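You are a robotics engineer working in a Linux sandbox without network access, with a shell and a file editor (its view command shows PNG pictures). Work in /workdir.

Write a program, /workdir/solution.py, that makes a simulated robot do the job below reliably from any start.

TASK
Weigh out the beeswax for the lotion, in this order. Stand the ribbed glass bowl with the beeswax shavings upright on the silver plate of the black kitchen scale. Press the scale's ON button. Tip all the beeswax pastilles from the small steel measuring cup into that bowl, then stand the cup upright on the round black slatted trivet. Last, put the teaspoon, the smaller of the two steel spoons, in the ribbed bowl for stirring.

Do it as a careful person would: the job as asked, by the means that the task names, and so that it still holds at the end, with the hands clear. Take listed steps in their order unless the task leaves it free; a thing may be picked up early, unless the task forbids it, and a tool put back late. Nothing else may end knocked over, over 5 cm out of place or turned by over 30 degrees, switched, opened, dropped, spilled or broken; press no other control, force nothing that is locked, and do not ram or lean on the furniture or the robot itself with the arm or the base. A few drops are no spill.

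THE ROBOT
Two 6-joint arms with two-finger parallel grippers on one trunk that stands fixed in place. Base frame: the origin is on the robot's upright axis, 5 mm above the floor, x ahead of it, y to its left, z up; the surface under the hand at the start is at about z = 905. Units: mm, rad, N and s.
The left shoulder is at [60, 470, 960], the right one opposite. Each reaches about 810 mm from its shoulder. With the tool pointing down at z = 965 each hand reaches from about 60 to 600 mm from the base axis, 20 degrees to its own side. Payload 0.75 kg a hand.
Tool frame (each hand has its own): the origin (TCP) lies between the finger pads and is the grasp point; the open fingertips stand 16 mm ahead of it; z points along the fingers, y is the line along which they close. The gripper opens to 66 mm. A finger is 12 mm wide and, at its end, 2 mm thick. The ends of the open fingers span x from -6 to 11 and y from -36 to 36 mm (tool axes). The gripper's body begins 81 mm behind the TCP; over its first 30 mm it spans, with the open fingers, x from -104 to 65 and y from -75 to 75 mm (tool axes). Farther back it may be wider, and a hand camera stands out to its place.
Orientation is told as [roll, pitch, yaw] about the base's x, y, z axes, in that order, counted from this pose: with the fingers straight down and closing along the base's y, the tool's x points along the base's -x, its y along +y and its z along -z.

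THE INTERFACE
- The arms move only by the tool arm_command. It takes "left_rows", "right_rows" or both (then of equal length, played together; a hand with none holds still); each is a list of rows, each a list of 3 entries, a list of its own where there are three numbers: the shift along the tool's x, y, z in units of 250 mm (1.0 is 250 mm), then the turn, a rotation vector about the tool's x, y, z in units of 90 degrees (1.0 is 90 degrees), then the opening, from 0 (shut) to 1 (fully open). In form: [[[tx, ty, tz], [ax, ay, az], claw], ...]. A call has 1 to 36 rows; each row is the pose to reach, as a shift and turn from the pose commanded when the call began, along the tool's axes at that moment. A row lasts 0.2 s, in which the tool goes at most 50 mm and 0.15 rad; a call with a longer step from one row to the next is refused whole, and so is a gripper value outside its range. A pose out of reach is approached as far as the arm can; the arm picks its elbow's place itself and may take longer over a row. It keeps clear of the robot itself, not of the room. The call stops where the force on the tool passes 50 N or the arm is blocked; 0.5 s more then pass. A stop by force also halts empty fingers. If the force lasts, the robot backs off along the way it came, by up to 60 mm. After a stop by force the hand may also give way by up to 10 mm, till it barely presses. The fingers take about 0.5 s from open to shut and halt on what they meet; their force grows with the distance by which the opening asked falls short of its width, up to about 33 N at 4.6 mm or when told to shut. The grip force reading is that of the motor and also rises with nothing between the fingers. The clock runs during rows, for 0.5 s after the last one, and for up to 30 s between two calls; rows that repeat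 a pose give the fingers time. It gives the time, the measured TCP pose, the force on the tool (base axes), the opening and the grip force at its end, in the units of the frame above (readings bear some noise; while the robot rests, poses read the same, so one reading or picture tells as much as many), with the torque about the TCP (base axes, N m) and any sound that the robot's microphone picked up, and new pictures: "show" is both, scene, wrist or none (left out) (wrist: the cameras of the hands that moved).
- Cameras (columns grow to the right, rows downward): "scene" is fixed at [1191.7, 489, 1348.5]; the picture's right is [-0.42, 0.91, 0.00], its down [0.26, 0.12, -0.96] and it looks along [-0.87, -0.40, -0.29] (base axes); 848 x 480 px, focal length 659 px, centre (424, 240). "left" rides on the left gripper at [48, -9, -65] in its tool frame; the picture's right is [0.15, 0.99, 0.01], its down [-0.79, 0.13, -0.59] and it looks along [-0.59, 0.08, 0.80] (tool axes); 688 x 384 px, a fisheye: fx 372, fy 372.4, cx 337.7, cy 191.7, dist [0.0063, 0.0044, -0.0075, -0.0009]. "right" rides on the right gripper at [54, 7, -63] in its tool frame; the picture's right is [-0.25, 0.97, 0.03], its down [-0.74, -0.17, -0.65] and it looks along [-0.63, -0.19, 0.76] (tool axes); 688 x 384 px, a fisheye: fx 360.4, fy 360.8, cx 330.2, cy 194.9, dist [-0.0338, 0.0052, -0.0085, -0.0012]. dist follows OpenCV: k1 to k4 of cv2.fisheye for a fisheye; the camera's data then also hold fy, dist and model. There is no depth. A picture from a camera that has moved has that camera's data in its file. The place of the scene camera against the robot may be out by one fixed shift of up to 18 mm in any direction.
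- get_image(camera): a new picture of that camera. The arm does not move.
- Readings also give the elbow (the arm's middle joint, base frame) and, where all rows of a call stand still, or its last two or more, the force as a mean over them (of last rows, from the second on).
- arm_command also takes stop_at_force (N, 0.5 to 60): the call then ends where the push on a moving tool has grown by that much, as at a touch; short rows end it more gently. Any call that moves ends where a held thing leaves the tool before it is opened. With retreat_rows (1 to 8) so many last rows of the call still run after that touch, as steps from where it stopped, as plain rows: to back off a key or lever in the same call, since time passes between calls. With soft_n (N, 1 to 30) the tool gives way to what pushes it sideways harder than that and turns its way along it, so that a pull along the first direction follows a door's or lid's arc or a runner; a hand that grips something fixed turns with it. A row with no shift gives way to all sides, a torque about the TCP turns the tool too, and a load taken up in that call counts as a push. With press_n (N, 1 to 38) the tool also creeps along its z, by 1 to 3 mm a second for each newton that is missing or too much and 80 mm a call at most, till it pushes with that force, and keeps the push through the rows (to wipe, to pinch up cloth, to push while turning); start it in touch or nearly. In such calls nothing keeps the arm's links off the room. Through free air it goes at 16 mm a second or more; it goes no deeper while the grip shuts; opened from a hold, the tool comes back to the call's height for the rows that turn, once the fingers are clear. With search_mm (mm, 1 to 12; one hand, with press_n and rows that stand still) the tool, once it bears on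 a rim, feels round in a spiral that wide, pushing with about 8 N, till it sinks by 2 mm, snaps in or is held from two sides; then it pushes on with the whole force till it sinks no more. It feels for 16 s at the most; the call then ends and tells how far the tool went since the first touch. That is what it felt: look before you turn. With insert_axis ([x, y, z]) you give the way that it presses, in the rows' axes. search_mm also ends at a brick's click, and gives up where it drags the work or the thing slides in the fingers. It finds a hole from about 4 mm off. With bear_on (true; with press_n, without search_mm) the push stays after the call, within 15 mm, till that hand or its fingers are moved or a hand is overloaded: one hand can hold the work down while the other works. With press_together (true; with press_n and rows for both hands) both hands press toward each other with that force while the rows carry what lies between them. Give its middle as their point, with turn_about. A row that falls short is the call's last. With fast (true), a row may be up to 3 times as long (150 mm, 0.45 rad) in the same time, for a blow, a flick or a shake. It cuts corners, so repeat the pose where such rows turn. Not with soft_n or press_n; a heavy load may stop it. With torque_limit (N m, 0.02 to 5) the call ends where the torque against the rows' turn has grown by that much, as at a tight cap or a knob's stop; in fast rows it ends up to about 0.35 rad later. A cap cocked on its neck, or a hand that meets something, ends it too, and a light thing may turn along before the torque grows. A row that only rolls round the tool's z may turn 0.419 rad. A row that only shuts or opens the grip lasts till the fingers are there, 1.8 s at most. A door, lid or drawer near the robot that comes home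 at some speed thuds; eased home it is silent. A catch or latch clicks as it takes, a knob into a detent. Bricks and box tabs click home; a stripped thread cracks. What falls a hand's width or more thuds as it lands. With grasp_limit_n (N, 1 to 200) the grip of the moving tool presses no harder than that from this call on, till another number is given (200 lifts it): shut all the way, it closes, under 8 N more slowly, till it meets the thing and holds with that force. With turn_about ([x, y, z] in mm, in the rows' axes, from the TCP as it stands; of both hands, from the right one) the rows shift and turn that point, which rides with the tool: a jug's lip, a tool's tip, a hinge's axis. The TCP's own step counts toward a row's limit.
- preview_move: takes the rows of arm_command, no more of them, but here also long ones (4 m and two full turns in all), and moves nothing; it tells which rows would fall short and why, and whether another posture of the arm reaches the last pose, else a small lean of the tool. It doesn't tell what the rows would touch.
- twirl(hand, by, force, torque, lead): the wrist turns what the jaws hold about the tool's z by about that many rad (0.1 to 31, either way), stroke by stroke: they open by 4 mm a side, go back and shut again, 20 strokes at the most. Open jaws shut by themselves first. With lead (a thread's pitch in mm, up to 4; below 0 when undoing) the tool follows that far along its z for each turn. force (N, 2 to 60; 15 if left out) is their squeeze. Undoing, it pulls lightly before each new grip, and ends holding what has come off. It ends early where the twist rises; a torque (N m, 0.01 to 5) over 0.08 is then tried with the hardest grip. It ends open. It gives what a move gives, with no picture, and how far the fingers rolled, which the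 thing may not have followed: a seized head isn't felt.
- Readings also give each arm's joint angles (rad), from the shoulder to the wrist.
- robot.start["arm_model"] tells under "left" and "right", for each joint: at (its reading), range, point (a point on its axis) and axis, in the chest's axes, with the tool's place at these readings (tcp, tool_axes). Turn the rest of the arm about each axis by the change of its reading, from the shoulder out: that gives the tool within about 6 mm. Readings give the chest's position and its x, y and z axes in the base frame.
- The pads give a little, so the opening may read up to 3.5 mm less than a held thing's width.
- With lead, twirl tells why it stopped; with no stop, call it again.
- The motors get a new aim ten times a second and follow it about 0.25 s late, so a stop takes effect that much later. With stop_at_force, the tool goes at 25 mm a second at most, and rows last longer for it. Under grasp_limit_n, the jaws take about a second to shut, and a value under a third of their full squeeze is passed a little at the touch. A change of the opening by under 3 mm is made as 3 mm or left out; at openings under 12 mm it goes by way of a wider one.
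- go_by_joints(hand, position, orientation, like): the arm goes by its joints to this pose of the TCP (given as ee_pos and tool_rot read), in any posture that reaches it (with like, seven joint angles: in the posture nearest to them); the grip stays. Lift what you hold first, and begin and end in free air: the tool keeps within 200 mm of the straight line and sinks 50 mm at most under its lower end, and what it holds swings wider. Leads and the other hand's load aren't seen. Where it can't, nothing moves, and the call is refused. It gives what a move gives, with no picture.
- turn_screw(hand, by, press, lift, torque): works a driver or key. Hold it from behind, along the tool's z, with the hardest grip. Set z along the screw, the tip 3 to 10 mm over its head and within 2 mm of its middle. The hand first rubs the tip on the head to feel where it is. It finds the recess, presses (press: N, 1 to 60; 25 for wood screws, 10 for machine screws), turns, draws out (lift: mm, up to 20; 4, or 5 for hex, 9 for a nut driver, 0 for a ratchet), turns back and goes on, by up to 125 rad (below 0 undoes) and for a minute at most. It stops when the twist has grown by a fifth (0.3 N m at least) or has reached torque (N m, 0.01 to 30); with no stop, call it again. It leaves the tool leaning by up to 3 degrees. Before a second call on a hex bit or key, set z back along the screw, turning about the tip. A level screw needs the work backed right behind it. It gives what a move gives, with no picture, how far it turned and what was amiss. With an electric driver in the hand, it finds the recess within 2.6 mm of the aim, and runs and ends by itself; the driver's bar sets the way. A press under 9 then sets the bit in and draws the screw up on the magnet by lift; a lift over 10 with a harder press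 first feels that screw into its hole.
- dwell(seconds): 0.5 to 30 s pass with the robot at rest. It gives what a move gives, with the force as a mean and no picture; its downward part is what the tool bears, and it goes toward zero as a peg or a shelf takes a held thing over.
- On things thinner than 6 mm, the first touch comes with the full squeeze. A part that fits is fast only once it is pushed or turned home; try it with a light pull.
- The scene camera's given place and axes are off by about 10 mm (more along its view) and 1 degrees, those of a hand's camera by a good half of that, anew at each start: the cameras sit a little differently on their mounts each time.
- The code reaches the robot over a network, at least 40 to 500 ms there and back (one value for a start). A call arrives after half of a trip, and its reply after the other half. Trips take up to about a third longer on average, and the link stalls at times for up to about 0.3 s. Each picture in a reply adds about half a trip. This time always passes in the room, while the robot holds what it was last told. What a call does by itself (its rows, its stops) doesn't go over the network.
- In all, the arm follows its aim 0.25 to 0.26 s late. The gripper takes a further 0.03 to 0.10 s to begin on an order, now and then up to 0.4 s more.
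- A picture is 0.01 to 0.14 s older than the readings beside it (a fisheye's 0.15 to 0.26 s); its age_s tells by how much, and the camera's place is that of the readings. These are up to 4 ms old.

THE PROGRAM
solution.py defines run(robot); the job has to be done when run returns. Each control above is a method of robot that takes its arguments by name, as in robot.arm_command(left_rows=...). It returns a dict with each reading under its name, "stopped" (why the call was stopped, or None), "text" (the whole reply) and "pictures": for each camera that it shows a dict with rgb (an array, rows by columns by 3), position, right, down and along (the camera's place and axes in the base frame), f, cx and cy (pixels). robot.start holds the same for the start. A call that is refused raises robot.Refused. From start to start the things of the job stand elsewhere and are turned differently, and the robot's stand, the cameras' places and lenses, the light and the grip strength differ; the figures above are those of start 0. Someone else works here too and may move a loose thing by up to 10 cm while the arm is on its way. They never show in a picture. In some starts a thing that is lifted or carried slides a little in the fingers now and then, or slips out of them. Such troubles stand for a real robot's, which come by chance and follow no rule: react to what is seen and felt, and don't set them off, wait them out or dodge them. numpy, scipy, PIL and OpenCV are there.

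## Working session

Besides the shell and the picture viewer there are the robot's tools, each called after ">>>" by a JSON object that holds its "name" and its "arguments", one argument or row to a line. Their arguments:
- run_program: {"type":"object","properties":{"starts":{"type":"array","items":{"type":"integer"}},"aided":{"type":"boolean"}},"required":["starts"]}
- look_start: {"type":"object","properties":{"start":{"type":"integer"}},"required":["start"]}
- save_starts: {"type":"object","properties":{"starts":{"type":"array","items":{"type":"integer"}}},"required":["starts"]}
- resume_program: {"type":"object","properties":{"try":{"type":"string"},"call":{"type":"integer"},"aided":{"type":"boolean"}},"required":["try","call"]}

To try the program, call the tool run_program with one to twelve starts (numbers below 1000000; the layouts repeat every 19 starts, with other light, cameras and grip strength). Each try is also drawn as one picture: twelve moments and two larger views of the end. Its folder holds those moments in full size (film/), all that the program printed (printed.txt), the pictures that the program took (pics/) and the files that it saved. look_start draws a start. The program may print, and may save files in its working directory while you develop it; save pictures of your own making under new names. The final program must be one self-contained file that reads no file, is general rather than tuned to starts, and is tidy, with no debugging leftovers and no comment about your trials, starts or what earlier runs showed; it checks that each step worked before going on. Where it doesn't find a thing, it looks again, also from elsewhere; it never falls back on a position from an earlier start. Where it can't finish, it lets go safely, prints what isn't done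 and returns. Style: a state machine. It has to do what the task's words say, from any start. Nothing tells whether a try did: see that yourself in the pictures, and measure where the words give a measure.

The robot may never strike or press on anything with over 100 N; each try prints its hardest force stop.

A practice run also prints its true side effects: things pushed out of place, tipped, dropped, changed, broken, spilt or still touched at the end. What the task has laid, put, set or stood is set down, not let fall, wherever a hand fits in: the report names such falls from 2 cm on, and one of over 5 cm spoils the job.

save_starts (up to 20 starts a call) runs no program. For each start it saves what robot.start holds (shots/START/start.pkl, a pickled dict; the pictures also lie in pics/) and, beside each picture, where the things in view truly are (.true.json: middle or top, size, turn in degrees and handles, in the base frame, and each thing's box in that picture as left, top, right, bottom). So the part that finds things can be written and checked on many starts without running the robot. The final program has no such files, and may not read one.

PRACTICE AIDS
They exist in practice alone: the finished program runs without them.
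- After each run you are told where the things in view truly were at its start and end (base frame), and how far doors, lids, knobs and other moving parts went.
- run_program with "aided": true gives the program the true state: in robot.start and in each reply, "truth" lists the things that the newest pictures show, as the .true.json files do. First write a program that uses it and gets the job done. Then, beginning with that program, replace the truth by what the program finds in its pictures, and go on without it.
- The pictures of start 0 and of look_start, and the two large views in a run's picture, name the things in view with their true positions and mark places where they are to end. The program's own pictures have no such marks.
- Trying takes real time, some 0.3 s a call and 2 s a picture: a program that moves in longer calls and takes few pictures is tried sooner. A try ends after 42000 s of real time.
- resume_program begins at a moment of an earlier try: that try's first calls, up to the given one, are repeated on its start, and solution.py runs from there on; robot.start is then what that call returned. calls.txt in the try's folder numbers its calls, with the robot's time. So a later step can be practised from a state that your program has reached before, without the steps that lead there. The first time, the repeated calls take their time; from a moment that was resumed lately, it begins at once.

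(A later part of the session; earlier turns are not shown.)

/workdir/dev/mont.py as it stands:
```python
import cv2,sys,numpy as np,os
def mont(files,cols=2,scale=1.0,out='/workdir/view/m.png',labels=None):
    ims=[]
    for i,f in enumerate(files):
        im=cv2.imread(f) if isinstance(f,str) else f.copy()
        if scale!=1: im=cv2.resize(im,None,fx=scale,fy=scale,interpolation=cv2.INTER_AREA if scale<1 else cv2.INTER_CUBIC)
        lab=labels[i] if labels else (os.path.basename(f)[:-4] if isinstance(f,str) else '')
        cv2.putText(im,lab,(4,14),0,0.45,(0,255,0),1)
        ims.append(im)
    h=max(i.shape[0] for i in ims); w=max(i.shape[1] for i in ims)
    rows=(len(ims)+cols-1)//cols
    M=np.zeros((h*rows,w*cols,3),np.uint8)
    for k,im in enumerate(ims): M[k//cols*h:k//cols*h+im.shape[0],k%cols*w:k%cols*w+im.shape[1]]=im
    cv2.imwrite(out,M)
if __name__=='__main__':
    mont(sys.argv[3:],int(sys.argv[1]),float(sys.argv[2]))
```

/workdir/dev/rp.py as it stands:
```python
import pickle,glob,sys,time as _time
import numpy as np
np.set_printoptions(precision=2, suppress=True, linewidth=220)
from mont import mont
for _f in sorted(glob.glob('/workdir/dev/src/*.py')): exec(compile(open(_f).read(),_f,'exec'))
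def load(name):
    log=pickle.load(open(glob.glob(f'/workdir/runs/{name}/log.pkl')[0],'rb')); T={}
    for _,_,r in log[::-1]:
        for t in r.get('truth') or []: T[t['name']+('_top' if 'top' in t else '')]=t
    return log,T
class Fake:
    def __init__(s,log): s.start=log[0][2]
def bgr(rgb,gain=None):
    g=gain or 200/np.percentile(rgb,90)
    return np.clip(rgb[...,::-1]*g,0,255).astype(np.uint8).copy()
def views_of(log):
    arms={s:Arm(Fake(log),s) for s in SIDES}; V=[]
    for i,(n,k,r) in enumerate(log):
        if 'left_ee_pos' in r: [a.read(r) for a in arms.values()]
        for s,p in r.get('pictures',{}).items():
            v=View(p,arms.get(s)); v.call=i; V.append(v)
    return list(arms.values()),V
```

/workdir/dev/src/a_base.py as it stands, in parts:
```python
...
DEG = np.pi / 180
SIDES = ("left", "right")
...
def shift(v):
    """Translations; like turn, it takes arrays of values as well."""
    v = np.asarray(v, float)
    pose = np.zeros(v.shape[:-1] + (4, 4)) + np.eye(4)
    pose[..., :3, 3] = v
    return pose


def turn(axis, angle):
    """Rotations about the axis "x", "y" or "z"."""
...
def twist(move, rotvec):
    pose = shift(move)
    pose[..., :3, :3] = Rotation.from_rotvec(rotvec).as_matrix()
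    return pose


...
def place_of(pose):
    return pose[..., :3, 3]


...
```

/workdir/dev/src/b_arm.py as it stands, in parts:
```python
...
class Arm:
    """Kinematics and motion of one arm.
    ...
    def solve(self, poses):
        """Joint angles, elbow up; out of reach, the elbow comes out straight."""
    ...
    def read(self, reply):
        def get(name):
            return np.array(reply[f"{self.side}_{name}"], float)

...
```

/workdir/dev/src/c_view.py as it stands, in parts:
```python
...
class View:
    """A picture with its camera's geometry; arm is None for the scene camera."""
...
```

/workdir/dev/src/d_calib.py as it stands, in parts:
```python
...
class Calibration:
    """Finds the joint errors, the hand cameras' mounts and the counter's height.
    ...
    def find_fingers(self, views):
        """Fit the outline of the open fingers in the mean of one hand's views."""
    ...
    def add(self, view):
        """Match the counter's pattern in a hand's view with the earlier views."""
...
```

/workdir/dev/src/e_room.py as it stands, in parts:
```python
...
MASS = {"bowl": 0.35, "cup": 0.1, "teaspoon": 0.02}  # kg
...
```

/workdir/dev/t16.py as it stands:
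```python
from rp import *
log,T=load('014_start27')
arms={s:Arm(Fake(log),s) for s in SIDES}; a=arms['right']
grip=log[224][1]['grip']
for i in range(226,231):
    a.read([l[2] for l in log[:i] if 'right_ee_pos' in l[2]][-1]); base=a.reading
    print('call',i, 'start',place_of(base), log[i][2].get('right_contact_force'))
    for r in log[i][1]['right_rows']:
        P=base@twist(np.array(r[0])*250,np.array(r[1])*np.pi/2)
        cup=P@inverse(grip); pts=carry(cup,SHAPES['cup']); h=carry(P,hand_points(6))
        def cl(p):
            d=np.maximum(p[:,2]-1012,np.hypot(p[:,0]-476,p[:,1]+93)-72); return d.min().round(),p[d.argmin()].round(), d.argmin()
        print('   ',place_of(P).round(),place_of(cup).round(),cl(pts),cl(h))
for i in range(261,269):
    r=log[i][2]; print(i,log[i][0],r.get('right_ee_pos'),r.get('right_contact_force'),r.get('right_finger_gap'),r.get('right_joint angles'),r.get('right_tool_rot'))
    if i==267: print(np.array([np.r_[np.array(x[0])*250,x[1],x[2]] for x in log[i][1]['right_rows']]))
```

```bash
cd /workdir/dev; sed -i "s/a.read(log\[i-1\]\[2\]); base/a.read([l[2] for l in log[:i] if 'right_ee_pos' in l[2]][-1]); base/" t16.py; python t16.py
```

```text
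call 226 start [ 629.6 -192.   969.8] [3.7, 1.1, -8.0]
    [ 629. -193.  974.] [ 616. -151.  938.] (np.float64(41.0), array([ 577., -143.,  990.]), np.int64(6)) (np.float64(23.0), array([ 520., -177., 1007.]), np.int64(42))
    [ 628. -194.  983.] [ 615. -152.  946.] (np.float64(41.0), array([ 576., -144.,  998.]), np.int64(6)) (np.float64(24.0), array([ 519., -179., 1015.]), np.int64(42))
    [ 626. -195.  995.] [ 612. -153.  959.] (np.float64(39.0), array([ 574., -146., 1011.]), np.int64(6)) (np.float64(24.0), array([ 517., -180., 1028.]), np.int64(42))
    [ 623. -196. 1008.] [ 610. -154.  972.] (np.float64(38.0), array([ 572., -147., 1024.]), np.int64(6)) (np.float64(29.0), array([ 515., -181., 1041.]), np.int64(42))
    [ 621. -197. 1021.] [ 608. -155.  985.] (np.float64(36.0), array([ 570., -148., 1037.]), np.int64(6)) (np.float64(42.0), array([ 512., -182., 1054.]), np.int64(42))
    [ 619. -198. 1034.] [ 606. -156.  997.] (np.float64(38.0), array([ 567., -149., 1050.]), np.int64(6)) (np.float64(54.0), array([ 510., -183., 1066.]), np.int64(42))
    [ 617. -199. 1046.] [ 603. -158. 1010.] (np.float64(37.0), array([ 569., -150., 1010.]), np.int64(16)) (np.float64(65.0), array([ 527., -213., 1077.]), np.int64(40))
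    [ 615. -200. 1055.] [ 602. -158. 1019.] (np.float64(36.0), array([ 568., -150., 1019.]), np.int64(16)) (np.float64(65.0), array([ 558., -202., 1069.]), np.int64(13))
    [ 614. -201. 1059.] [ 601. -159. 1023.] (np.float64(36.0), array([ 567., -151., 1023.]), np.int64(16)) (np.float64(64.0), array([ 558., -202., 1073.]), np.int64(13))
call 227 start [ 613.6 -200.  1059.8] [0.6, 0.3, -8.5]
    [ 612. -200. 1066.] [ 599. -158. 1030.] (np.float64(33.0), array([ 565., -150., 1030.]), np.int64(16)) (np.float64(68.0), array([ 555., -201., 1080.]), np.int64(13))
call 228 start [ 612.9 -201.1 1065.3] [-10.6, -22.9, -7.9]
    [ 613. -201. 1065.] [ 600. -159. 1029.] (np.float64(35.0), array([ 566., -151., 1029.]), np.int64(16)) (np.float64(68.0), array([ 556., -203., 1080.]), np.int64(13))
    [ 608. -196. 1057.] [ 594. -154. 1021.] (np.float64(28.0), array([ 560., -146., 1021.]), np.int64(16)) (np.float64(60.0), array([ 551., -198., 1072.]), np.int64(13))
    [ 601. -187. 1057.] [ 588. -145. 1021.] (np.float64(17.0), array([ 554., -137., 1021.]), np.int64(16)) (np.float64(58.0), array([ 528., -212., 1061.]), np.int64(54))
    [ 592. -172. 1056.] [ 578. -131. 1020.] (np.float64(9.0), array([ 544., -123., 1021.]), np.int64(16)) (np.float64(44.0), array([ 506., -205., 1043.]), np.int64(58))
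    [ 582. -158. 1056.] [ 568. -116. 1020.] (np.float64(8.0), array([ 539., -135., 1020.]), np.int64(17)) (np.float64(31.0), array([ 496., -191., 1043.]), np.int64(58))
    [ 573. -143. 1056.] [ 558. -102. 1020.] (np.float64(8.0), array([ 529., -121., 1020.]), np.int64(17)) (np.float64(31.0), array([ 487., -177., 1043.]), np.int64(58))
    [ 563. -129. 1056.] [ 548.  -87. 1020.] (np.float64(7.0), array([ 541., -122., 1019.]), np.int64(18)) (np.float64(28.0), array([ 570., -126., 1039.]), np.int64(0))
    [ 553. -115. 1056.] [ 538.  -73. 1020.] (np.float64(7.0), array([ 531., -107., 1019.]), np.int64(18)) (np.float64(27.0), array([ 561., -113., 1039.]), np.int64(1))
    [ 548.  -97. 1038.] [ 532.  -55. 1003.] (np.float64(-10.0), array([ 525.,  -90., 1002.]), np.int64(18)) (np.float64(9.0), array([ 556.,  -96., 1021.]), np.int64(1))
    [ 538.  -82. 1038.] [ 522.  -41. 1002.] (np.float64(-11.0), array([ 515.,  -76., 1001.]), np.int64(18)) (np.float64(9.0), array([ 545.,  -81., 1021.]), np.int64(1))
    [ 528.  -68. 1038.] [ 512.  -27. 1002.] (np.float64(-10.0), array([ 505.,  -61., 1002.]), np.int64(18)) (np.float64(9.0), array([ 535.,  -67., 1021.]), np.int64(1))
    [ 518.  -53. 1038.] [ 501.  -13. 1002.] (np.float64(-10.0), array([ 495.,  -47., 1002.]), np.int64(18)) (np.float64(9.0), array([ 526.,  -52., 1021.]), np.int64(1))
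    [ 508.  -39. 1038.] [ 491.    2. 1003.] (np.float64(-10.0), array([ 485.,  -32., 1002.]), np.int64(18)) (np.float64(9.0), array([ 516.,  -38., 1021.]), np.int64(1))
    [ 498.  -24. 1038.] [ 481.   16. 1003.] (np.float64(3.0), array([ 475.,  -18., 1002.]), np.int64(18)) (np.float64(9.0), array([ 506.,  -23., 1021.]), np.int64(1))
    [ 489.  -10. 1039.] [ 471.   31. 1003.] (np.float64(18.0), array([ 465.,   -4., 1003.]), np.int64(18)) (np.float64(13.0), array([ 428.,  -79., 1025.]), np.int64(56))
    [ 479.    4. 1039.] [ 461.   45. 1003.] (np.float64(34.0), array([ 456.,   11., 1003.]), np.int64(18)) (np.float64(13.0), array([ 419.,  -65., 1025.]), np.int64(56))
    [ 469.   19. 1039.] [ 452.   59. 1004.] (np.float64(43.0), array([ 467.,   22., 1054.]), np.int64(10)) (np.float64(14.0), array([ 409.,  -51., 1026.]), np.int64(56))
    [ 459.   33. 1040.] [ 442.   74. 1004.] (np.float64(58.0), array([ 458.,   36., 1055.]), np.int64(10)) (np.float64(23.0), array([ 400.,  -37., 1026.]), np.int64(56))
    [ 450.   48. 1040.] [ 432.   88. 1004.] (np.float64(74.0), array([ 448.,   50., 1055.]), np.int64(10)) (np.float64(35.0), array([ 403.,  -14., 1044.]), np.int64(52))
    [ 440.   62. 1040.] [ 422.  102. 1005.] (np.float64(90.0), array([ 438.,   65., 1055.]), np.int64(10)) (np.float64(42.0), array([ 422.,    7., 1051.]), np.int64(5))
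    [ 430.   76. 1041.] [ 412.  117. 1005.] (np.float64(107.0), array([ 428.,   79., 1056.]), np.int64(10)) (np.float64(52.0), array([ 415.,  -35., 1064.]), np.int64(34))
    [ 424.   86. 1041.] [ 405.  126. 1005.] (np.float64(117.0), array([ 422.,   89., 1056.]), np.int64(10)) (np.float64(52.0), array([ 409.,  -25., 1064.]), np.int64(34))
    [ 420.   90. 1041.] [ 402.  131. 1006.] (np.float64(123.0), array([ 419.,   93., 1056.]), np.int64(10)) (np.float64(52.0), array([ 405.,  -21., 1064.]), np.int64(34))
call 229 start [ 417.    88.1 1062.6] [-4.5, -8.7, 4.4]
    [ 417.   88. 1053.] [ 399.  128. 1017.] (np.float64(122.0), array([ 414.,   91., 1068.]), np.int64(10)) (np.float64(64.0), array([ 402.,  -23., 1076.]), np.int64(34))
    [ 417.   90. 1045.] [ 400.  130. 1009.] (np.float64(123.0), array([ 415.,   92., 1060.]), np.int64(10)) (np.float64(55.0), array([ 403.,  -22., 1067.]), np.int64(34))
    [ 419.   91. 1032.] [401. 132. 996.] (np.float64(125.0), array([ 416.,   94., 1047.]), np.int64(10)) (np.float64(43.0), array([ 404.,  -20., 1055.]), np.int64(34))
    [ 420.   93. 1019.] [402. 134. 983.] (np.float64(126.0), array([ 417.,   96., 1034.]), np.int64(10)) (np.float64(31.0), array([ 405.,  -18., 1042.]), np.int64(34))
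    [ 421.   95. 1007.] [404. 136. 971.] (np.float64(128.0), array([ 419.,   98., 1022.]), np.int64(10)) (np.float64(32.0), array([ 406.,  -16., 1030.]), np.int64(34))
    [422.  97. 994.] [405. 138. 958.] (np.float64(129.0), array([ 420.,  100., 1009.]), np.int64(10)) (np.float64(33.0), array([ 408.,  -14., 1017.]), np.int64(34))
    [424.  99. 982.] [406. 139. 946.] (np.float64(131.0), array([421., 102., 997.]), np.int64(10)) (np.float64(33.0), array([ 409.,  -12., 1005.]), np.int64(34))
    [424. 101. 973.] [407. 141. 937.] (np.float64(132.0), array([422., 103., 988.]), np.int64(10)) (np.float64(34.0), array([410., -11., 996.]), np.int64(34))
    [425. 101. 969.] [407. 142. 933.] (np.float64(132.0), array([422., 104., 984.]), np.int64(10)) (np.float64(34.0), array([410., -10., 992.]), np.int64(34))
call 230 start [424.3 104.4 979.8] [-7.4, -13.4, 3.9]
    [424. 104. 980.] [407. 145. 944.] (np.float64(135.0), array([422., 107., 995.]), np.int64(10)) (np.float64(37.0), array([ 409.,   -7., 1001.]), np.int64(34))
261 get_image None None None None None
262 arm_command [371.2, -260.3, 931.6] [2.0, 0.3, 6.0] 28.0 [0.574, 0.096, 0.0, 1.894, 0.038, 1.086, -2.627] [-0.063, 0.038, -3.101]
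263 arm_command [375.0, -265.8, 930.1] [-9.1, -6.8, -1.5] 28.0 [0.574, 0.098, 0.0, 1.895, 0.002, 1.082, -2.594] [-0.035, 0.054, -3.118]
264 arm_command [377.8, -264.7, 938.6] [-11.1, -5.9, -3.6] 28.0 [0.574, 0.098, 0.0, 1.866, -0.002, 1.115, -2.616] [-0.03, 0.054, -3.093]
265 arm_command [373.9, -259.0, 939.0] [-10.8, -6.3, -2.8] 28.0 [0.574, 0.099, 0.0, 1.862, 0.038, 1.121, -2.623] [-0.059, 0.033, -3.104]
266 arm_command [374.7, -258.3, 938.0] [-11.4, -7.2, -3.0] 28.0 [0.574, 0.106, 0.0, 1.857, 0.038, 1.122, -2.602] [-0.06, 0.028, -3.124]
267 arm_command [376.1, -257.5, 920.6] [-0.4, -2.2, 0.6] 28.0 [0.574, 0.12, 0.0, 1.904, 0.037, 1.038, -2.588] [-0.07, 0.049, -3.14]
[[-5.63  3.59 17.22 -0.   -0.   -0.    0.42]
 [-5.04  3.27 21.16 -0.   -0.   -0.    0.42]
 [-4.14  2.79 27.08 -0.   -0.   -0.    0.42]
 [-3.24  2.31 32.99 -0.   -0.   -0.    0.42]
 [-2.34  1.82 38.91 -0.   -0.   -0.    0.42]
 [-1.43  1.33 44.82 -0.   -0.   -0.    0.42]
 [-0.82  1.   48.76 -0.   -0.   -0.    0.42]
 [-0.52  0.84 50.74 -0.   -0.   -0.    0.42]]
268 arm_command [354.9, -271.8, 1102.6] [6.8, 4.8, -0.9] 65.8 [0.569, -0.367, 0.0, 1.906, 0.047, 1.035, -2.601] [-0.36, 0.45, 3.073]
```

```bash
cd /workdir/dev; cat > t17.py <<'E'
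from rp import *
import sys
log,T=load(sys.argv[1])
arms={s:Arm(Fake(log),s) for s in SIDES}; cal=Calibration(list(arms.values()))
sv={s:[View(log[0][2]['pictures'][s],arms[s])] for s in SIDES}; done=False
for i,(n,k,r) in enumerate(log):
    if 'left_ee_pos' in r: [a.read(r) for a in arms.values()]
    if 'tag' not in k: continue
    s=k['camera']; a=arms[s]
    if k['tag'][0]=='survey': sv[s].append(View(r['pictures'][s],a)); continue
    if not done:
        for x in SIDES: cal.find_fingers(sv[x])
        for x in SIDES: [cal.add(v) for v in sv[x]]
        cal.solve((30,8,2,1)); done=True; print('true counter',T['teaspoon']['foot_top_z'])
    a.load=MASS[k['tag'][1]] if k['tag'][0]=='held' else 0
    v=View(r['pictures'][s],a)
    if k['tag'][0] not in('held','confirm'): n0=len(cal.matches); cal.add(v); cal.solve()
    print(i,s,k['tag'],round(cal.counter,1),len(cal.matches)-n0,place_of(a.pose-a.reading).round(1),a.motors.round(2),(a.offset/DEG).round(1),(a.flex*1e3).round(1))
E
python t17.py 014_start27
```

```text
true counter [902.0, 917.0]
42 right ('locate', 'bowl') 901.0 4 [-3.  -5.9 -2.8] [0.38 0.36 0.89 0.09 1.72 0.56] [-0.5  0.1  0.2 -0.   1.2 -1.6] [ 0.  -0.1  0.1 12.   7.2  0. ]
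46 right ('locate', 'scale') 900.4 4 [-0.1 -6.7 -2.1] [ 0.87  0.57  0.69 -0.19  1.87 -0.47] [-0.5  0.   0.4 -0.1  1.2 -1.6] [ 0.   0.2 -0.5  5.6 -1.   0. ]
52 right ('confirm', 'bowl') 900.4 4 [-2.6 -5.6 -3.7] [ 0.44  0.15  1.44  0.03  1.22 -1.03] [-0.5  0.   0.4 -0.1  1.2 -1.6] [ 0.   0.2 -0.5  5.6 -1.   0. ]
64 right ('held', 'bowl') 900.4 4 [-2.8 -6.5 -3.7] [ 0.44  0.23  1.52  0.03  1.09 -1.03] [-0.5  0.   0.4 -0.1  1.2 -1.6] [ 0.   0.2 -0.5  5.6 -1.   0. ]
67 right ('held', 'bowl') 900.4 4 [-2.8 -6.5 -3.7] [ 0.44  0.23  1.52  0.03  1.09 -1.03] [-0.5  0.   0.4 -0.1  1.2 -1.6] [ 0.   0.2 -0.5  5.6 -1.   0. ]
74 right ('held', 'bowl') 900.4 4 [ 0.1 -6.5 -3.5] [ 0.89  0.37  1.24 -0.12  1.24 -0.49] [-0.5  0.   0.4 -0.1  1.2 -1.6] [ 0.   0.2 -0.5  5.6 -1.   0. ]
90 right ('pair', 'bowl') 900.1 4 [-0.2 -6.1 -4. ] [0.8  0.28 1.04 0.05 1.54 0.87] [-0.5  0.   0.5 -0.1  1.2 -1.6] [-0.   0.2 -0.6  0.3 -3.1 -0. ]
95 left ('display', 'scale') 900.4 3 [-4.  -6.7 -2.7] [-1.11  0.59  0.84  0.01  1.28 -1.18] [-1.2  0.2  0.1  1.8 -1.   1.9] [ 0.   0.6 -1.1 -0.4 -3.1  0. ]
99 left ('confirm', 'scale') 900.4 3 [-4.1 -7.3 -1.7] [-1.03  0.46  1.2   0.13  1.   -0.35] [-1.2  0.2  0.1  1.8 -1.   1.9] [ 0.   0.6 -1.1 -0.4 -3.1  0. ]
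114 left ('display', 'scale') 900.5 3 [-4.4 -6.9 -2.9] [-1.11  0.59  0.84  0.01  1.29 -1.18] [-1.2  0.2  0.   1.8 -0.9  1.9] [ 0.   0.6 -1.  -0.3 -5.1  0. ]
118 left ('locate', 'trivet') 901.3 4 [ 0.3 -5.4 -5.1] [-0.54  0.47  0.9  -0.48  1.86 -0.99] [-1.2  0.3 -0.4  1.8 -0.7  2. ] [ 0.   0.5 -0.2  2.8 -3.5  0. ]
123 right ('locate', 'cup') 901.3 4 [-0.8 -6.2 -4.9] [0.52 0.54 0.84 0.15 1.23 0.79] [-0.4  0.   0.3 -0.1  1.2 -1.6] [ 0.   0.3 -0.1 -1.5 -4.   0. ]
129 right ('confirm', 'cup') 901.3 4 [-0.6 -6.6 -5.1] [ 0.54  0.64  0.91 -0.12  0.96  0.34] [-0.4  0.   0.3 -0.1  1.2 -1.6] [ 0.   0.3 -0.1 -1.5 -4.   0. ]
139 right ('held', 'cup') 901.3 4 [-0.8 -7.3 -6.1] [ 0.52  0.82  0.73 -0.11  0.98  0.32] [-0.4  0.   0.3 -0.1  1.2 -1.6] [ 0.   0.3 -0.1 -1.5 -4.   0. ]
146 right ('held', 'cup') 901.3 4 [-1.9 -5.9 -5.3] [ 0.41  0.61  1.15  0.16  0.76 -0.15] [-0.4  0.   0.3 -0.1  1.2 -1.6] [ 0.   0.3 -0.1 -1.5 -4.   0. ]
159 right ('locate', 'cup') 901.2 4 [-1.5 -6.1 -4.4] [0.5  0.47 0.87 0.11 1.35 0.82] [-0.5  0.   0.3 -0.1  1.2 -1.6] [-0.   0.2 -0.1 -1.7 -3.   0. ]
163 right ('locate', 'bowl') 901.0 4 [-0.2 -5.8 -4.3] [0.71 0.37 0.84 0.14 1.68 0.55] [-0.5  0.   0.3 -0.1  1.2 -1.7] [ 0.   0.2 -0.2 -2.8 -2.7 -0. ]
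167 right ('confirm', 'cup') 901.0 4 [-2.6 -5.8 -5.1] [ 0.38  0.47  1.21  0.25  0.87 -0.31] [-0.5  0.   0.3 -0.1  1.2 -1.7] [ 0.   0.2 -0.2 -2.8 -2.7 -0. ]
177 right ('held', 'cup') 901.0 4 [-1.8 -6.5 -5.5] [ 0.4   0.62  1.09  0.24  0.83 -0.3 ] [-0.5  0.   0.3 -0.1  1.2 -1.7] [ 0.   0.2 -0.2 -2.8 -2.7 -0. ]
184 right ('held', 'cup') 901.0 4 [-1.5 -5.2 -3.9] [ 0.39  0.33  1.21  0.54  1.29 -1.  ] [-0.5  0.   0.3 -0.1  1.2 -1.7] [ 0.   0.2 -0.2 -2.8 -2.7 -0. ]
193 right ('held', 'cup') 901.0 4 [-2.4 -5.2 -4.1] [ 0.32  0.8   0.8   0.5   1.14 -0.86] [-0.5  0.   0.3 -0.1  1.2 -1.7] [ 0.   0.2 -0.2 -2.8 -2.7 -0. ]
202 right ('locate', 'cup') 901.0 4 [-0.6 -6.7 -4.4] [0.52 0.6  0.61 0.08 1.57 0.84] [-0.5  0.1  0.2 -0.1  1.3 -1.7] [-0.   0.2 -0.2 -3.3 -2.4  0. ]
206 right ('locate', 'trivet') 900.8 4 [ 1.8 -5.6 -4.5] [1.04 0.55 0.93 0.15 1.14 0.78] [-0.5  0.1  0.3 -0.   1.3 -1.7] [-0.   0.2 -0.3 -3.5 -1.6 -0. ]
211 right ('confirm', 'cup') 900.8 4 [-2.3 -3.6 -5.2] [ 0.37  0.34  1.56  0.53  0.43 -0.58] [-0.5  0.1  0.3 -0.   1.3 -1.7] [-0.   0.2 -0.3 -3.5 -1.6 -0. ]
221 right ('held', 'cup') 900.8 4 [-1.8 -4.5 -6.3] [ 0.39  0.51  1.39  0.51  0.41 -0.55] [-0.5  0.1  0.3 -0.   1.3 -1.7] [-0.   0.2 -0.3 -3.5 -1.6 -0. ]
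224 right ('held', 'cup') 900.8 4 [-1.8 -4.5 -6.3] [ 0.39  0.51  1.39  0.51  0.41 -0.55] [-0.5  0.1  0.3 -0.   1.3 -1.7] [-0.   0.2 -0.3 -3.5 -1.6 -0. ]
231 right ('held', 'cup') 900.8 4 [ 5.2 -7.2 -6.4] [ 1.08  0.68  1.06 -0.48  0.58  0.74] [-0.5  0.1  0.3 -0.   1.3 -1.7] [-0.   0.2 -0.3 -3.5 -1.6 -0. ]
244 right ('pair', 'cup') 900.9 4 [ 2.8 -5.6 -5.5] [1.04 0.4  1.04 0.16 1.11 0.78] [-0.5  0.1  0.2 -0.   1.3 -1.7] [ 0.   0.2 -0.3 -3.7 -2.  -0. ]
248 right ('locate', 'teaspoon') 900.8 4 [-1.3 -6.  -0.4] [ 0.77  0.2   1.43 -0.36  1.66 -1.05] [-0.5  0.2  0.2 -0.   1.3 -1.7] [ 0.   0.1 -0.4 -3.1 -0.4 -0. ]
252 right ('locate', 'bowl') 900.7 4 [-0.1 -5.6 -3.6] [0.68 0.26 1.07 0.18 1.52 0.52] [-0.5  0.2  0.2 -0.   1.3 -1.7] [ 0.   0.1 -0.4 -1.7  0.  -0. ]
260 right ('confirm', 'teaspoon') 900.7 4 [-2.2 -5.5 -2.6] [ 0.57  0.06  1.77  0.04  1.24 -2.62] [-0.5  0.2  0.2 -0.   1.3 -1.7] [ 0.   0.1 -0.4 -1.7  0.  -0. ]
272 right ('locate', 'teaspoon') 900.5 4 [-1.2 -5.8 -1.5] [ 0.79  0.26  1.28 -0.4   1.78 -1.09] [-0.5  0.2  0.3 -0.1  1.2 -1.7] [ 0.   0.2 -0.8 -1.7  1.   0. ]
276 right ('locate', 'bowl') 900.5 4 [ 0.3 -5.3 -3.7] [0.83 0.35 0.84 0.09 1.78 0.58] [-0.5  0.2  0.3 -0.   1.2 -1.7] [-0.   0.2 -1.1 -2.   1.   0. ]
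282 right ('confirm', 'teaspoon') 900.5 4 [-2.4 -6.  -2. ] [ 0.57  0.09  1.69  0.    1.34 -2.6 ] [-0.5  0.2  0.3 -0.   1.2 -1.7] [-0.   0.2 -1.1 -2.   1.   0. ]
292 right ('held', 'teaspoon') 900.5 4 [-2.2 -5.4 -2.1] [ 0.57  0.13  1.82  0.    1.17 -2.6 ] [-0.5  0.2  0.3 -0.   1.2 -1.7] [-0.   0.2 -1.1 -2.   1.   0. ]
298 right ('held', 'teaspoon') 900.5 4 [ 0.7 -5.6 -5.7] [ 0.82  0.36  1.11  0.03  1.19 -0.07] [-0.5  0.2  0.3 -0.   1.2 -1.7] [-0.   0.2 -1.1 -2.   1.   0. ]
319 right ('spoon_in', 'teaspoon') 900.5 4 [ 0.9 -5.6 -3.6] [0.82 0.34 0.89 0.09 1.74 0.57] [-0.5  0.2  0.4 -0.   1.2 -1.7] [-0.   0.2 -1.2 -2.1  0.8  0. ]
323 right ('display', 'scale') 900.3 4 [ 0.9 -6.2 -2.3] [ 1.12  0.46  1.05 -0.43  1.72 -0.28] [-0.5  0.2  0.3 -0.   1.2 -1.7] [-0.   0.2 -1.  -2.5 -0.2  0. ]
```

```bash
cd /workdir/dev; cat > t18.py <<'E'
from rp import *
log,T=load('014_start27')
for i in range(251,268):
    n,k,r=log[i]
    if n=='get_image': continue
    rows=k.get('right_rows')
    print(i,n,len(rows),np.r_[np.array(rows[-1][0])*250,np.array(rows[-1][1])*90].round(1),r.get('right_ee_pos'),r.get('right_joint angles'),r['right_contact_force'],[l for l in r['text'].splitlines() if not l.startswith(('left','right','chest','time'))])
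E
python t18.py
```

```text
251 arm_command 1 [0. 0. 0. 0. 0. 0.] [411.2, -138.0, 1118.6] [0.684, 0.257, 0.0, 1.072, 0.178, 1.52, 0.517] [-7.4, -5.4, -3.8] []
254 arm_command 34 [  80.6 -160.   101.7   -9.9   22.1 -169.5] [376.7, -267.1, 963.1] [0.55, 0.065, 0.0, 1.82, 0.04, 1.197, -2.63] [-10.0, -6.6, -4.7] []
255 arm_command 1 [ 5.9  4.   2.9 -2.2  0.6 -0.5] [382.4, -270.2, 960.0] [0.553, 0.084, 0.0, 1.806, 0.003, 1.201, -2.625] [-11.0, -7.6, -4.9] []
256 arm_command 1 [ -1.3  -7.4 -12.2  -0.    0.1   0.4] [381.0, -263.5, 969.7] [0.574, 0.086, 0.0, 1.772, -0.003, 1.239, -2.594] [-8.7, -7.6, -4.9] []
257 arm_command 1 [ -5.7  -5.3 -18.4   3.5   1.   -1.1] [376.0, -256.9, 980.8] [0.574, 0.058, 0.0, 1.77, 0.037, 1.243, -2.621] [8.0, 6.0, -1.9] []
258 arm_command 1 [ 1.3  0.6 11.4 -1.1 -1.3  0.2] [376.2, -257.1, 981.5] [0.574, 0.056, 0.0, 1.77, 0.037, 1.243, -2.621] [-4.6, -1.0, 1.8] []
259 arm_command 1 [0. 0. 0. 0. 0. 0.] [376.1, -257.0, 981.1] [0.574, 0.058, 0.0, 1.77, 0.038, 1.243, -2.625] [-5.0, -1.5, 1.5] []
262 arm_command 4 [-9.2  6.4 51.7 -0.2 -0.4  0.1] [371.2, -260.3, 931.6] [0.574, 0.096, 0.0, 1.894, 0.038, 1.086, -2.627] [2.0, 0.3, 6.0] []
263 arm_command 1 [ 6.4  4.7 -2.4 -1.6  1.2  0.9] [375.0, -265.8, 930.1] [0.574, 0.098, 0.0, 1.895, 0.002, 1.082, -2.594] [-9.1, -6.8, -1.5] []
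264 arm_command 1 [  3.9  -1.2 -10.4  -0.1  -0.1  -1.7] [377.8, -264.7, 938.6] [0.574, 0.098, 0.0, 1.866, -0.002, 1.115, -2.616] [-11.1, -5.9, -3.6] []
265 arm_command 1 [-3.9 -6.6  0.8  1.9 -1.3  1. ] [373.9, -259.0, 939.0] [0.574, 0.099, 0.0, 1.862, 0.038, 1.121, -2.623] [-10.8, -6.3, -2.8] []
266 arm_command 1 [ 0.6  0.9  0.5 -0.2  0.   1.3] [374.7, -258.3, 938.0] [0.574, 0.106, 0.0, 1.857, 0.038, 1.122, -2.602] [-11.4, -7.2, -3.0] []
267 arm_command 8 [-0.5  0.8 50.7 -0.2 -0.3 -0.1] [376.1, -257.5, 920.6] [0.574, 0.12, 0.0, 1.904, 0.037, 1.038, -2.588] [-0.4, -2.2, 0.6] ['stops so far: 1, the hardest at 60 N', 'stopped in row 8 (right hand): the force on the tool passed its limit at 60 N (the readings are from after the stop); the commanded pose is now the measured one']
```

```bash
cd /workdir/dev; cat > t18.py <<'E'
from rp import *
log,T=load('014_start27')
a=Arm(Fake(log),'right'); C=a.reading
for i in range(1,283):
    n,k,r=log[i]
    if n=='get_image': continue
    a.read(r)
    if n=='go_by_joints':
        if k['hand']=='right':
            ro,p,y=k['orientation']; C=shift(k['position'])@turn('z',y)@turn('y',p)@turn('x',ro)@turn('y',np.pi); print(i,'anchor')
        continue
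    rows=k.get('right_rows')
    if not rows: continue
    C=C@twist(np.array(rows[-1][0])*250,np.array(rows[-1][1])*np.pi/2)
    if len(rows)>5 or i>250: print(i,len(rows),place_of(C-a.reading).round(1),((a.solve(C)-a.motors)*1e3).round(),a.motors.round(2),[l[:60] for l in r['text'].splitlines() if not l.startswith(('left','right','chest','time'))])
E
python t18.py | tail -62
```

```text
40 12 [1.1 0.  7.2] [ -0.  -7. -11.  -1.  -6.   8.] [0.38 0.36 0.89 0.09 1.72 0.56] []
44 19 [-0.6 -0.3  6.9] [ 1. -8. -9. -1.  1. -1.] [ 0.87  0.57  0.69 -0.19  1.87 -0.47] []
48 18 [0.9 0.8 2.2] [-1. -2. -3.  6. -3. -4.] [ 0.44  0.15  1.45  0.03  1.22 -1.03] []
57 8 [0.5 0.8 2.3] [ 0. -3. -3.  2. -2. -3.] [ 0.45  0.25  1.55  0.03  1.02 -1.03] []
62 6 [ 0.1  1.7 33. ] [  4. -56. -15.  -1.  -2.   4.] [ 0.44  0.23  1.52  0.03  1.09 -1.03] []
71 14 [ 1.4  3.4 14. ] [  5. -12. -21.  -9.  -0.   9.] [ 0.89  0.37  1.24 -0.12  1.24 -0.49] []
87 8 [-2.3 -1.1 27.1] [  2. -41. -18.  -0.   8.  -5.] [ 0.88  0.35  1.21 -0.12  1.29 -0.5 ] []
88 18 [ 0.7 -0.3  6.7] [ -3.  -3. -16.   5.   7.   4.] [0.8  0.28 1.04 0.05 1.54 0.87] []
92 14 [-6.2 -1.   5.4] [ -6. -21.  -1.   2.   6.  -4.] [ 0.01 -0.3   1.44 -0.    1.98  0.03] []
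121 20 [0.1 1.7 8.7] [  3.  -5. -14.   1.  -1.   1.] [0.52 0.54 0.84 0.15 1.23 0.79] []
125 17 [0.9 1.1 6.7] [ 1. -5. -8.  0. -3.  2.] [ 0.54  0.63  0.94 -0.12  0.96  0.33] []
132 8 [ 1.6 -1.   6.6] [-2. -7. -5. -0. -1.  2.] [ 0.53  0.83  0.78 -0.12  0.91  0.32] []
137 6 [-0.1  0.1 43.2] [  0. -61.  -1.   1. -12.  -2.] [ 0.52  0.82  0.73 -0.11  0.98  0.32] []
143 7 [-0.1 -0.8 34.2] [ -2. -56.   7.   7. -14.  -2.] [ 0.41  0.59  1.13  0.15  0.81 -0.14] []
156 8 [ 0.3 -0.7 35.5] [ -2. -50. -11.   4.  -2.   2.] [ 0.41  0.56  1.13  0.17  0.84 -0.19] []
157 18 [-0.6  0.9  8.3] [  2.  -6. -14.  -1.   3.   3.] [0.5  0.47 0.87 0.11 1.35 0.82] []
161 9 [-7.1 -3.5 23.2] [  2. -36. -22.   4.  13.  -2.] [0.71 0.37 0.84 0.14 1.68 0.55] []
165 14 [ 1.3 -0.6  4.4] [-1. -3. -4. -3. -3.  6.] [ 0.38  0.47  1.21  0.25  0.87 -0.31] []
170 8 [0.7 2.2 6.1] [ 3. -8. -1.  6. -8. -9.] [ 0.4   0.64  1.11  0.24  0.79 -0.3 ] []
175 6 [ 0.8  0.2 40.3] [  1. -54. -15.   0.   3.   7.] [ 0.4   0.62  1.09  0.24  0.83 -0.3 ] []
179 10 [-4.9 -3.  37.1] [ -0. -51. -14.   1.   3.   7.] [ 0.4   0.53  0.9   0.2   1.11 -0.23] []
181 12 [-6.9 -0.2 24. ] [  3. -47.   5.  10.  -1.  -5.] [ 0.39  0.33  1.2   0.54  1.29 -0.99] []
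186 36 [-2.  -0.7  6.9] [  3.  -6.   1. -15.   8.   5.] [ 1.13  0.6   1.27 -1.69  1.44 -0.37] []
187 36 [-6.5 -3.4 21. ] [ -2. -44.   8.  10.  -3.   2.] [ 0.55  0.29  1.14  0.13  1.24 -0.89] []
190 11 [ 0.5 -1.4 10.5] [ -2.  -6. -18.   5.   2.   2.] [ 0.31  0.76  0.48  0.46  1.47 -0.69] []
191 11 [-0.2  2.8  8.3] [  3. -12.   2.   5.  -7.   1.] [ 0.32  0.8   0.8   0.5   1.14 -0.86] []
199 8 [-1.1 -1.6 37.6] [ -1. -59.  -0.  -1.  -7.   3.] [ 0.32  0.76  0.76  0.49  1.22 -0.82] []
200 23 [-1.1  0.3  6.1] [  2. -13.   3.  -0.  -7.   1.] [0.52 0.6  0.61 0.08 1.57 0.84] []
204 17 [0.4 0.8 7.9] [-1. -7. -7.  1. -3. -1.] [1.04 0.55 0.93 0.15 1.14 0.78] []
208 23 [ 0.8 -0.6  5. ] [-1. -6.  1.  1. -6.  1.] [ 0.37  0.34  1.57  0.55  0.42 -0.6 ] []
214 8 [0.  0.8 6. ] [ 1. -7. -1.  8. -2. -7.] [ 0.4   0.54  1.41  0.56  0.37 -0.6 ] []
219 6 [ 0.3  0.7 38.2] [  1. -52. -13.  -5.   4.   8.] [ 0.39  0.51  1.39  0.51  0.41 -0.55] []
226 9 [-3.7 -2.1 36.1] [ -1. -49. -16.   3.   7.   4.] [ 0.39  0.38  1.3   0.35  0.61 -0.37] []
228 23 [-1.2  1.5 13.1] [  4.  -7. -18.  -7.   2.   9.] [ 1.08  0.58  0.96 -0.38  0.78  0.59] ['heard: click']
229 9 [0.3 0.5 2.9] [-1. -4.  1.  1. -8. -2.] [ 1.08  0.68  1.06 -0.49  0.58  0.74] []
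241 9 [ 1.1  2.2 38. ] [   2.   -5. -119.   67.  114.  -98.] [ 1.07  0.6   1.14 -0.48  0.53  0.74] []
242 16 [ 4.   7.8 14.9] [   5.   92. -216.  -20.  162.   26.] [1.04 0.4  1.04 0.16 1.11 0.78] []
246 24 [ 6.1  6.  26.1] [  14.   58. -155.  -37.  135.  -44.] [ 0.77  0.2   1.43 -0.36  1.66 -1.05] []
250 19 [ 6.1 11.  21.8] [  24.  113. -256.  -34.  166.   40.] [0.68 0.26 1.07 0.18 1.52 0.52] []
251 1 [ 5.6 10.8 21.7] [  24.  113. -256.  -34.  168.   38.] [0.68 0.26 1.07 0.18 1.52 0.52] []
254 34 [ 4.6  3.4 27. ] [  22.   17. -115.  -41.  133.   28.] [ 0.55  0.06  1.82  0.04  1.2  -2.63] []
255 1 [ 5.   2.8 27.3] [  22.   17. -115.  -43.  135.   27.] [ 0.55  0.08  1.81  0.    1.2  -2.62] []
256 1 [ 4.3  3.8 29.6] [  21.   14. -121.  -38.  137.   21.] [ 0.57  0.09  1.77 -0.    1.24 -2.59] []
257 1 [ 2.8  2.7 36.6] [  20.   -5. -119.  -34.  133.   19.] [ 0.57  0.06  1.77  0.04  1.24 -2.62] []
258 1 [ 4.5  2.8 24.6] [  19.   26. -119.  -38.  133.   23.] [ 0.57  0.06  1.77  0.04  1.24 -2.62] []
259 1 [ 4.6  2.7 25. ] [  19.   24. -119.  -39.  133.   27.] [ 0.57  0.06  1.77  0.04  1.24 -2.62] []
262 4 [ 2.1  0.1 22.5] [ 17.   3. -86. -39. 124.  29.] [ 0.57  0.1   1.89  0.04  1.09 -2.63] []
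263 1 [ 4.8  1.2 26.4] [  16.    6. -101.  -40.  134.   23.] [ 0.57  0.1   1.9   0.    1.08 -2.59] []
264 1 [ 5.4  1.6 28.5] [  15.    8. -112.  -37.  141.   14.] [ 0.57  0.1   1.87 -0.    1.12 -2.62] []
265 1 [ 5.   2.3 27. ] [  14.   10. -108.  -35.  135.   25.] [ 0.57  0.1   1.86  0.04  1.12 -2.62] []
266 1 [ 4.8  0.7 27.5] [  13.    4. -104.  -39.  134.   27.] [ 0.57  0.11  1.86  0.04  1.12 -2.6 ] []
267 8 [ 3.9 -0.4 -5.9] [ 12.  55. -57. -38.  66.  11.] [ 0.57  0.12  1.9   0.04  1.04 -2.59] ['stops so far: 1, the hardest at 60 N', 'stopped in row 8 (right hand): the force on the tool passed ']
268 11 [ 8.9 10.   1.1] [ 33.  71. -82. -48.  58.  23.] [ 0.57 -0.37  1.91  0.05  1.03 -2.6 ] ['stops so far: 1, the hardest at 60 N']
269 anchor
270 18 [1.3 0.8 4. ] [ -0.  -1. -14.  -1.   3.   2.] [ 0.79  0.26  1.28 -0.4   1.78 -1.09] ['stops so far: 1, the hardest at 60 N']
271 1 [1.3 0.8 4.1] [ -0.  -1. -14.  -1.   3.   2.] [ 0.79  0.26  1.28 -0.4   1.78 -1.09] ['stops so far: 1, the hardest at 60 N']
274 19 [-0.5  0.8  6.7] [ -2.  -4. -14.   7.  -1.   2.] [0.83 0.35 0.84 0.09 1.78 0.58] ['stops so far: 1, the hardest at 60 N']
275 1 [-0.5  0.6  6.8] [ -2.  -6. -14.   7.  -1.   2.] [0.83 0.35 0.84 0.09 1.78 0.58] ['stops so far: 1, the hardest at 60 N']
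278 34 [0.7 0.7 1.7] [ 1.  1. -6.  1.  4.  0.] [ 0.57  0.08  1.71 -0.    1.33 -2.6 ] ['stops so far: 1, the hardest at 60 N']
279 1 [2.2 3.3 5.3] [  3.   1. -19.   5.   6.   4.] [ 0.57  0.08  1.71 -0.    1.33 -2.6 ] ['stops so far: 1, the hardest at 60 N']
280 1 [1.9 2.6 5.5] [  2.  -3. -15.   4.   1.   6.] [ 0.57  0.09  1.69  0.    1.34 -2.6 ] ['stops so far: 1, the hardest at 60 N']
281 1 [2.1 2.4 5.5] [  2.  -3. -15.   3.   1.   2.] [ 0.57  0.09  1.69  0.    1.34 -2.6 ] ['stops so far: 1, the hardest at 60 N']
```

```bash
cd /workdir/dev; sed -i 's/if len(rows)>5 or i>250:/if 228<i<243:/; s/a.motors.round(2),/place_of(a.reading).round(1),a.gap,r["right_contact_force"],/' t18.py; python t18.py | tail -14; python - <<'E'
import sys; sys.path.insert(0,'/workdir/dev')
from rp import *
log,T=load('014_start27')
for i in (238,239,240): print(log[i][1], log[i][2]['text'][:200], log[i][2].keys())
E
```

```text
21 anchor
229 9 [0.3 0.5 2.9] [-1. -4.  1.  1. -8. -2.] [424.3 104.4 979.8] 3.5 [-4.5, -8.7, 4.4] []
230 1 [0.1 0.8 3.1] [ 1. -4.  1. -3. -8. -2.] [424.5 104.1 979.6] 3.5 [-7.4, -13.4, 3.9] []
233 3 [2.6 0.5 3.4] [-3.  1. -3. -5. -9. -2.] [427.7 107.3 979.5] 3.5 [-10.9, -17.4, 4.0] []
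234 1 [ 1.1 -2.7 -9.2] [ -4.   8.   7.   1.   1. -11.] [429.2 108.  978.6] 3.5 [2.9, 6.2, 14.7] []
235 1 [  0.8  -3.5 -14.8] [ -5.  15.   7.   4.   9. -22.] [429.5 107.7 978.3] 3.5 [-6.2, -10.6, 9.7] []
236 1 [  0.3  -3.9 -20.5] [ -1.  22.   9.  -7.  14. -19.] [430.1 106.4 977.8] 3.8 [-7.6, -11.4, 9.7] []
237 1 [ -2.2  -3.1 -26.1] [ 3. 29. 13. -9. 16. -9.] [430.  106.2 977.7] 3.8 [-2.9, -6.0, 14.2] []
238 4 [ -2.4  -2.2 -27.8] [ -0.  29.  20.  10.  -5. -17.] [430.  108.7 978.3] 3.8 [-0.7, 2.0, 19.8] []
239 2 [ -1.   -2.4 -12.1] [ -0.  11.   9.  -1.   3. -14.] [428.5 108.7 961.3] 12.6 [0.8, 6.1, 12.5] []
240 3 [ -0.6  -3.5 -13.1] [ -0.  11.   9.   2.  10. -24.] [428.1 109.8 962.3] 24.5 [0.6, -1.1, -0.3] []
241 9 [ 1.1  2.2 38. ] [   2.   -5. -119.   67.  114.  -98.] [ 421.2   95.1 1007.2] 24.5 [3.9, 9.6, -5.8] []
242 16 [ 4.   7.8 14.9] [   5.   92. -216.  -20.  162.   26.] [ 326.2   46.7 1085.2] 66.1 [-10.9, -18.4, -9.1] []
269 anchor
{'right_rows': [[[-0.011478294391802592, 0.011278535674520185, 0.0014060604013927786], [-0.009141994624248277, -0.01071593371529198, 9.230558053220021e-06], 0.0], [[-0.007541474986203866, 0.010946124744178292, 0.004616756592866977], [-0.00918419641199747, -0.010724454443534476, -4.481279260377981e-07], 0.0], [[-0.0036032928108020315, 0.010614130600522912, 0.007829714977955518], [-0.009226323812492946, -0.010732121224304324, -1.015059913613254e-05], 0.0], [[-0.0016336911186426732, 0.010448288347312542, 0.00943703598539878], [-0.009247359728405714, -0.010735634385796824, -1.5010639285602447e-05], 0.0]]} time_s: 326.4
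left_ee_pos: [295.8, 469.2, 1187.3]
left_tool_rot: [-0.028, 0.023, 0.045]
left_contact_force: [11.1, -0.7, 9.2]
left_torque: [-0.08, -0.4, 0.0]
left_finger_gap: 65.8
left_grip_force: 0.0 dict_keys(['stopped', 'text', 'time_s', 'left_ee_pos', 'left_tool_rot', 'left_contact_force', 'left_torque', 'left_finger_gap', 'left_grip_force', 'left_joint angles', 'left_elbow', 'right_ee_pos', 'right_tool_rot', 'right_contact_force', 'right_torque', 'right_finger_gap', 'right_grip_force', 'right_joint angles', 'right_elbow', "right joints allow a turn about the tool's z of", 'chest position', 'chest axes', 'truth', 'pictures'])
{'right_rows': [[[0.0045054185100884755, -0.0005476576224104974, 0.002753481540009034], [0.00046134357065997985, 0.0018439075418755606, 0.0005119930809786957], 0.16363636363636364], [[0.0045054185100884755, -0.0005476576224099289, 0.0027534815400083517], [0.0004613435706599742, 0.0018439075418755606, 0.0005119930809787026], 0.16363636363636364]]} time_s: 327.3
left_ee_pos: [295.8, 469.2, 1187.3]
left_tool_rot: [-0.028, 0.023, 0.045]
left_contact_force: [11.4, -1.2, 9.2]
left_torque: [-0.08, -0.39, -0.03]
left_finger_gap: 65.8
left_grip_force:  dict_keys(['stopped', 'text', 'time_s', 'left_ee_pos', 'left_tool_rot', 'left_contact_force', 'left_torque', 'left_finger_gap', 'left_grip_force', 'left_joint angles', 'left_elbow', 'right_ee_pos', 'right_tool_rot', 'right_contact_force', 'right_torque', 'right_finger_gap', 'right_grip_force', 'right_joint angles', 'right_elbow', "right joints allow a turn about the tool's z of", 'chest position', 'chest axes', 'truth', 'pictures'])
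{'right_rows': [[[0.0, -2.2737367544323206e-16, 2.2737367544323206e-16], [0.0, 0.0, 0.0], 0.36363636363636365], [[0.0, -2.2737367544323206e-16, 2.2737367544323206e-16], [0.0, 0.0, 0.0], 0.36363636363636365], [[0.0, -2.2737367544323206e-16, 2.2737367544323206e-16], [0.0, 0.0, 0.0], 0.36363636363636365]]} time_s: 328.8
left_ee_pos: [295.8, 469.2, 1187.3]
left_tool_rot: [-0.028, 0.023, 0.045]
left_contact_force: [11.3, -1.0, 9.0]
left_mean force: [11.46, -0.82, 8.19]
left_torque: [-0.07, -0.41, -0.03]
l dict_keys(['stopped', 'text', 'time_s', 'left_ee_pos', 'left_tool_rot', 'left_contact_force', 'left_mean force', 'left_torque', 'left_finger_gap', 'left_grip_force', 'left_joint angles', 'left_elbow', 'right_ee_pos', 'right_tool_rot', 'right_contact_force', 'right_mean force', 'right_torque', 'right_finger_gap', 'right_grip_force', 'right_joint angles', 'right_elbow', 'right hand out of reach, approached as far as the arm can', "right joints allow a turn about the tool's z of", 'chest position', 'chest axes', 'truth', 'pictures'])
```

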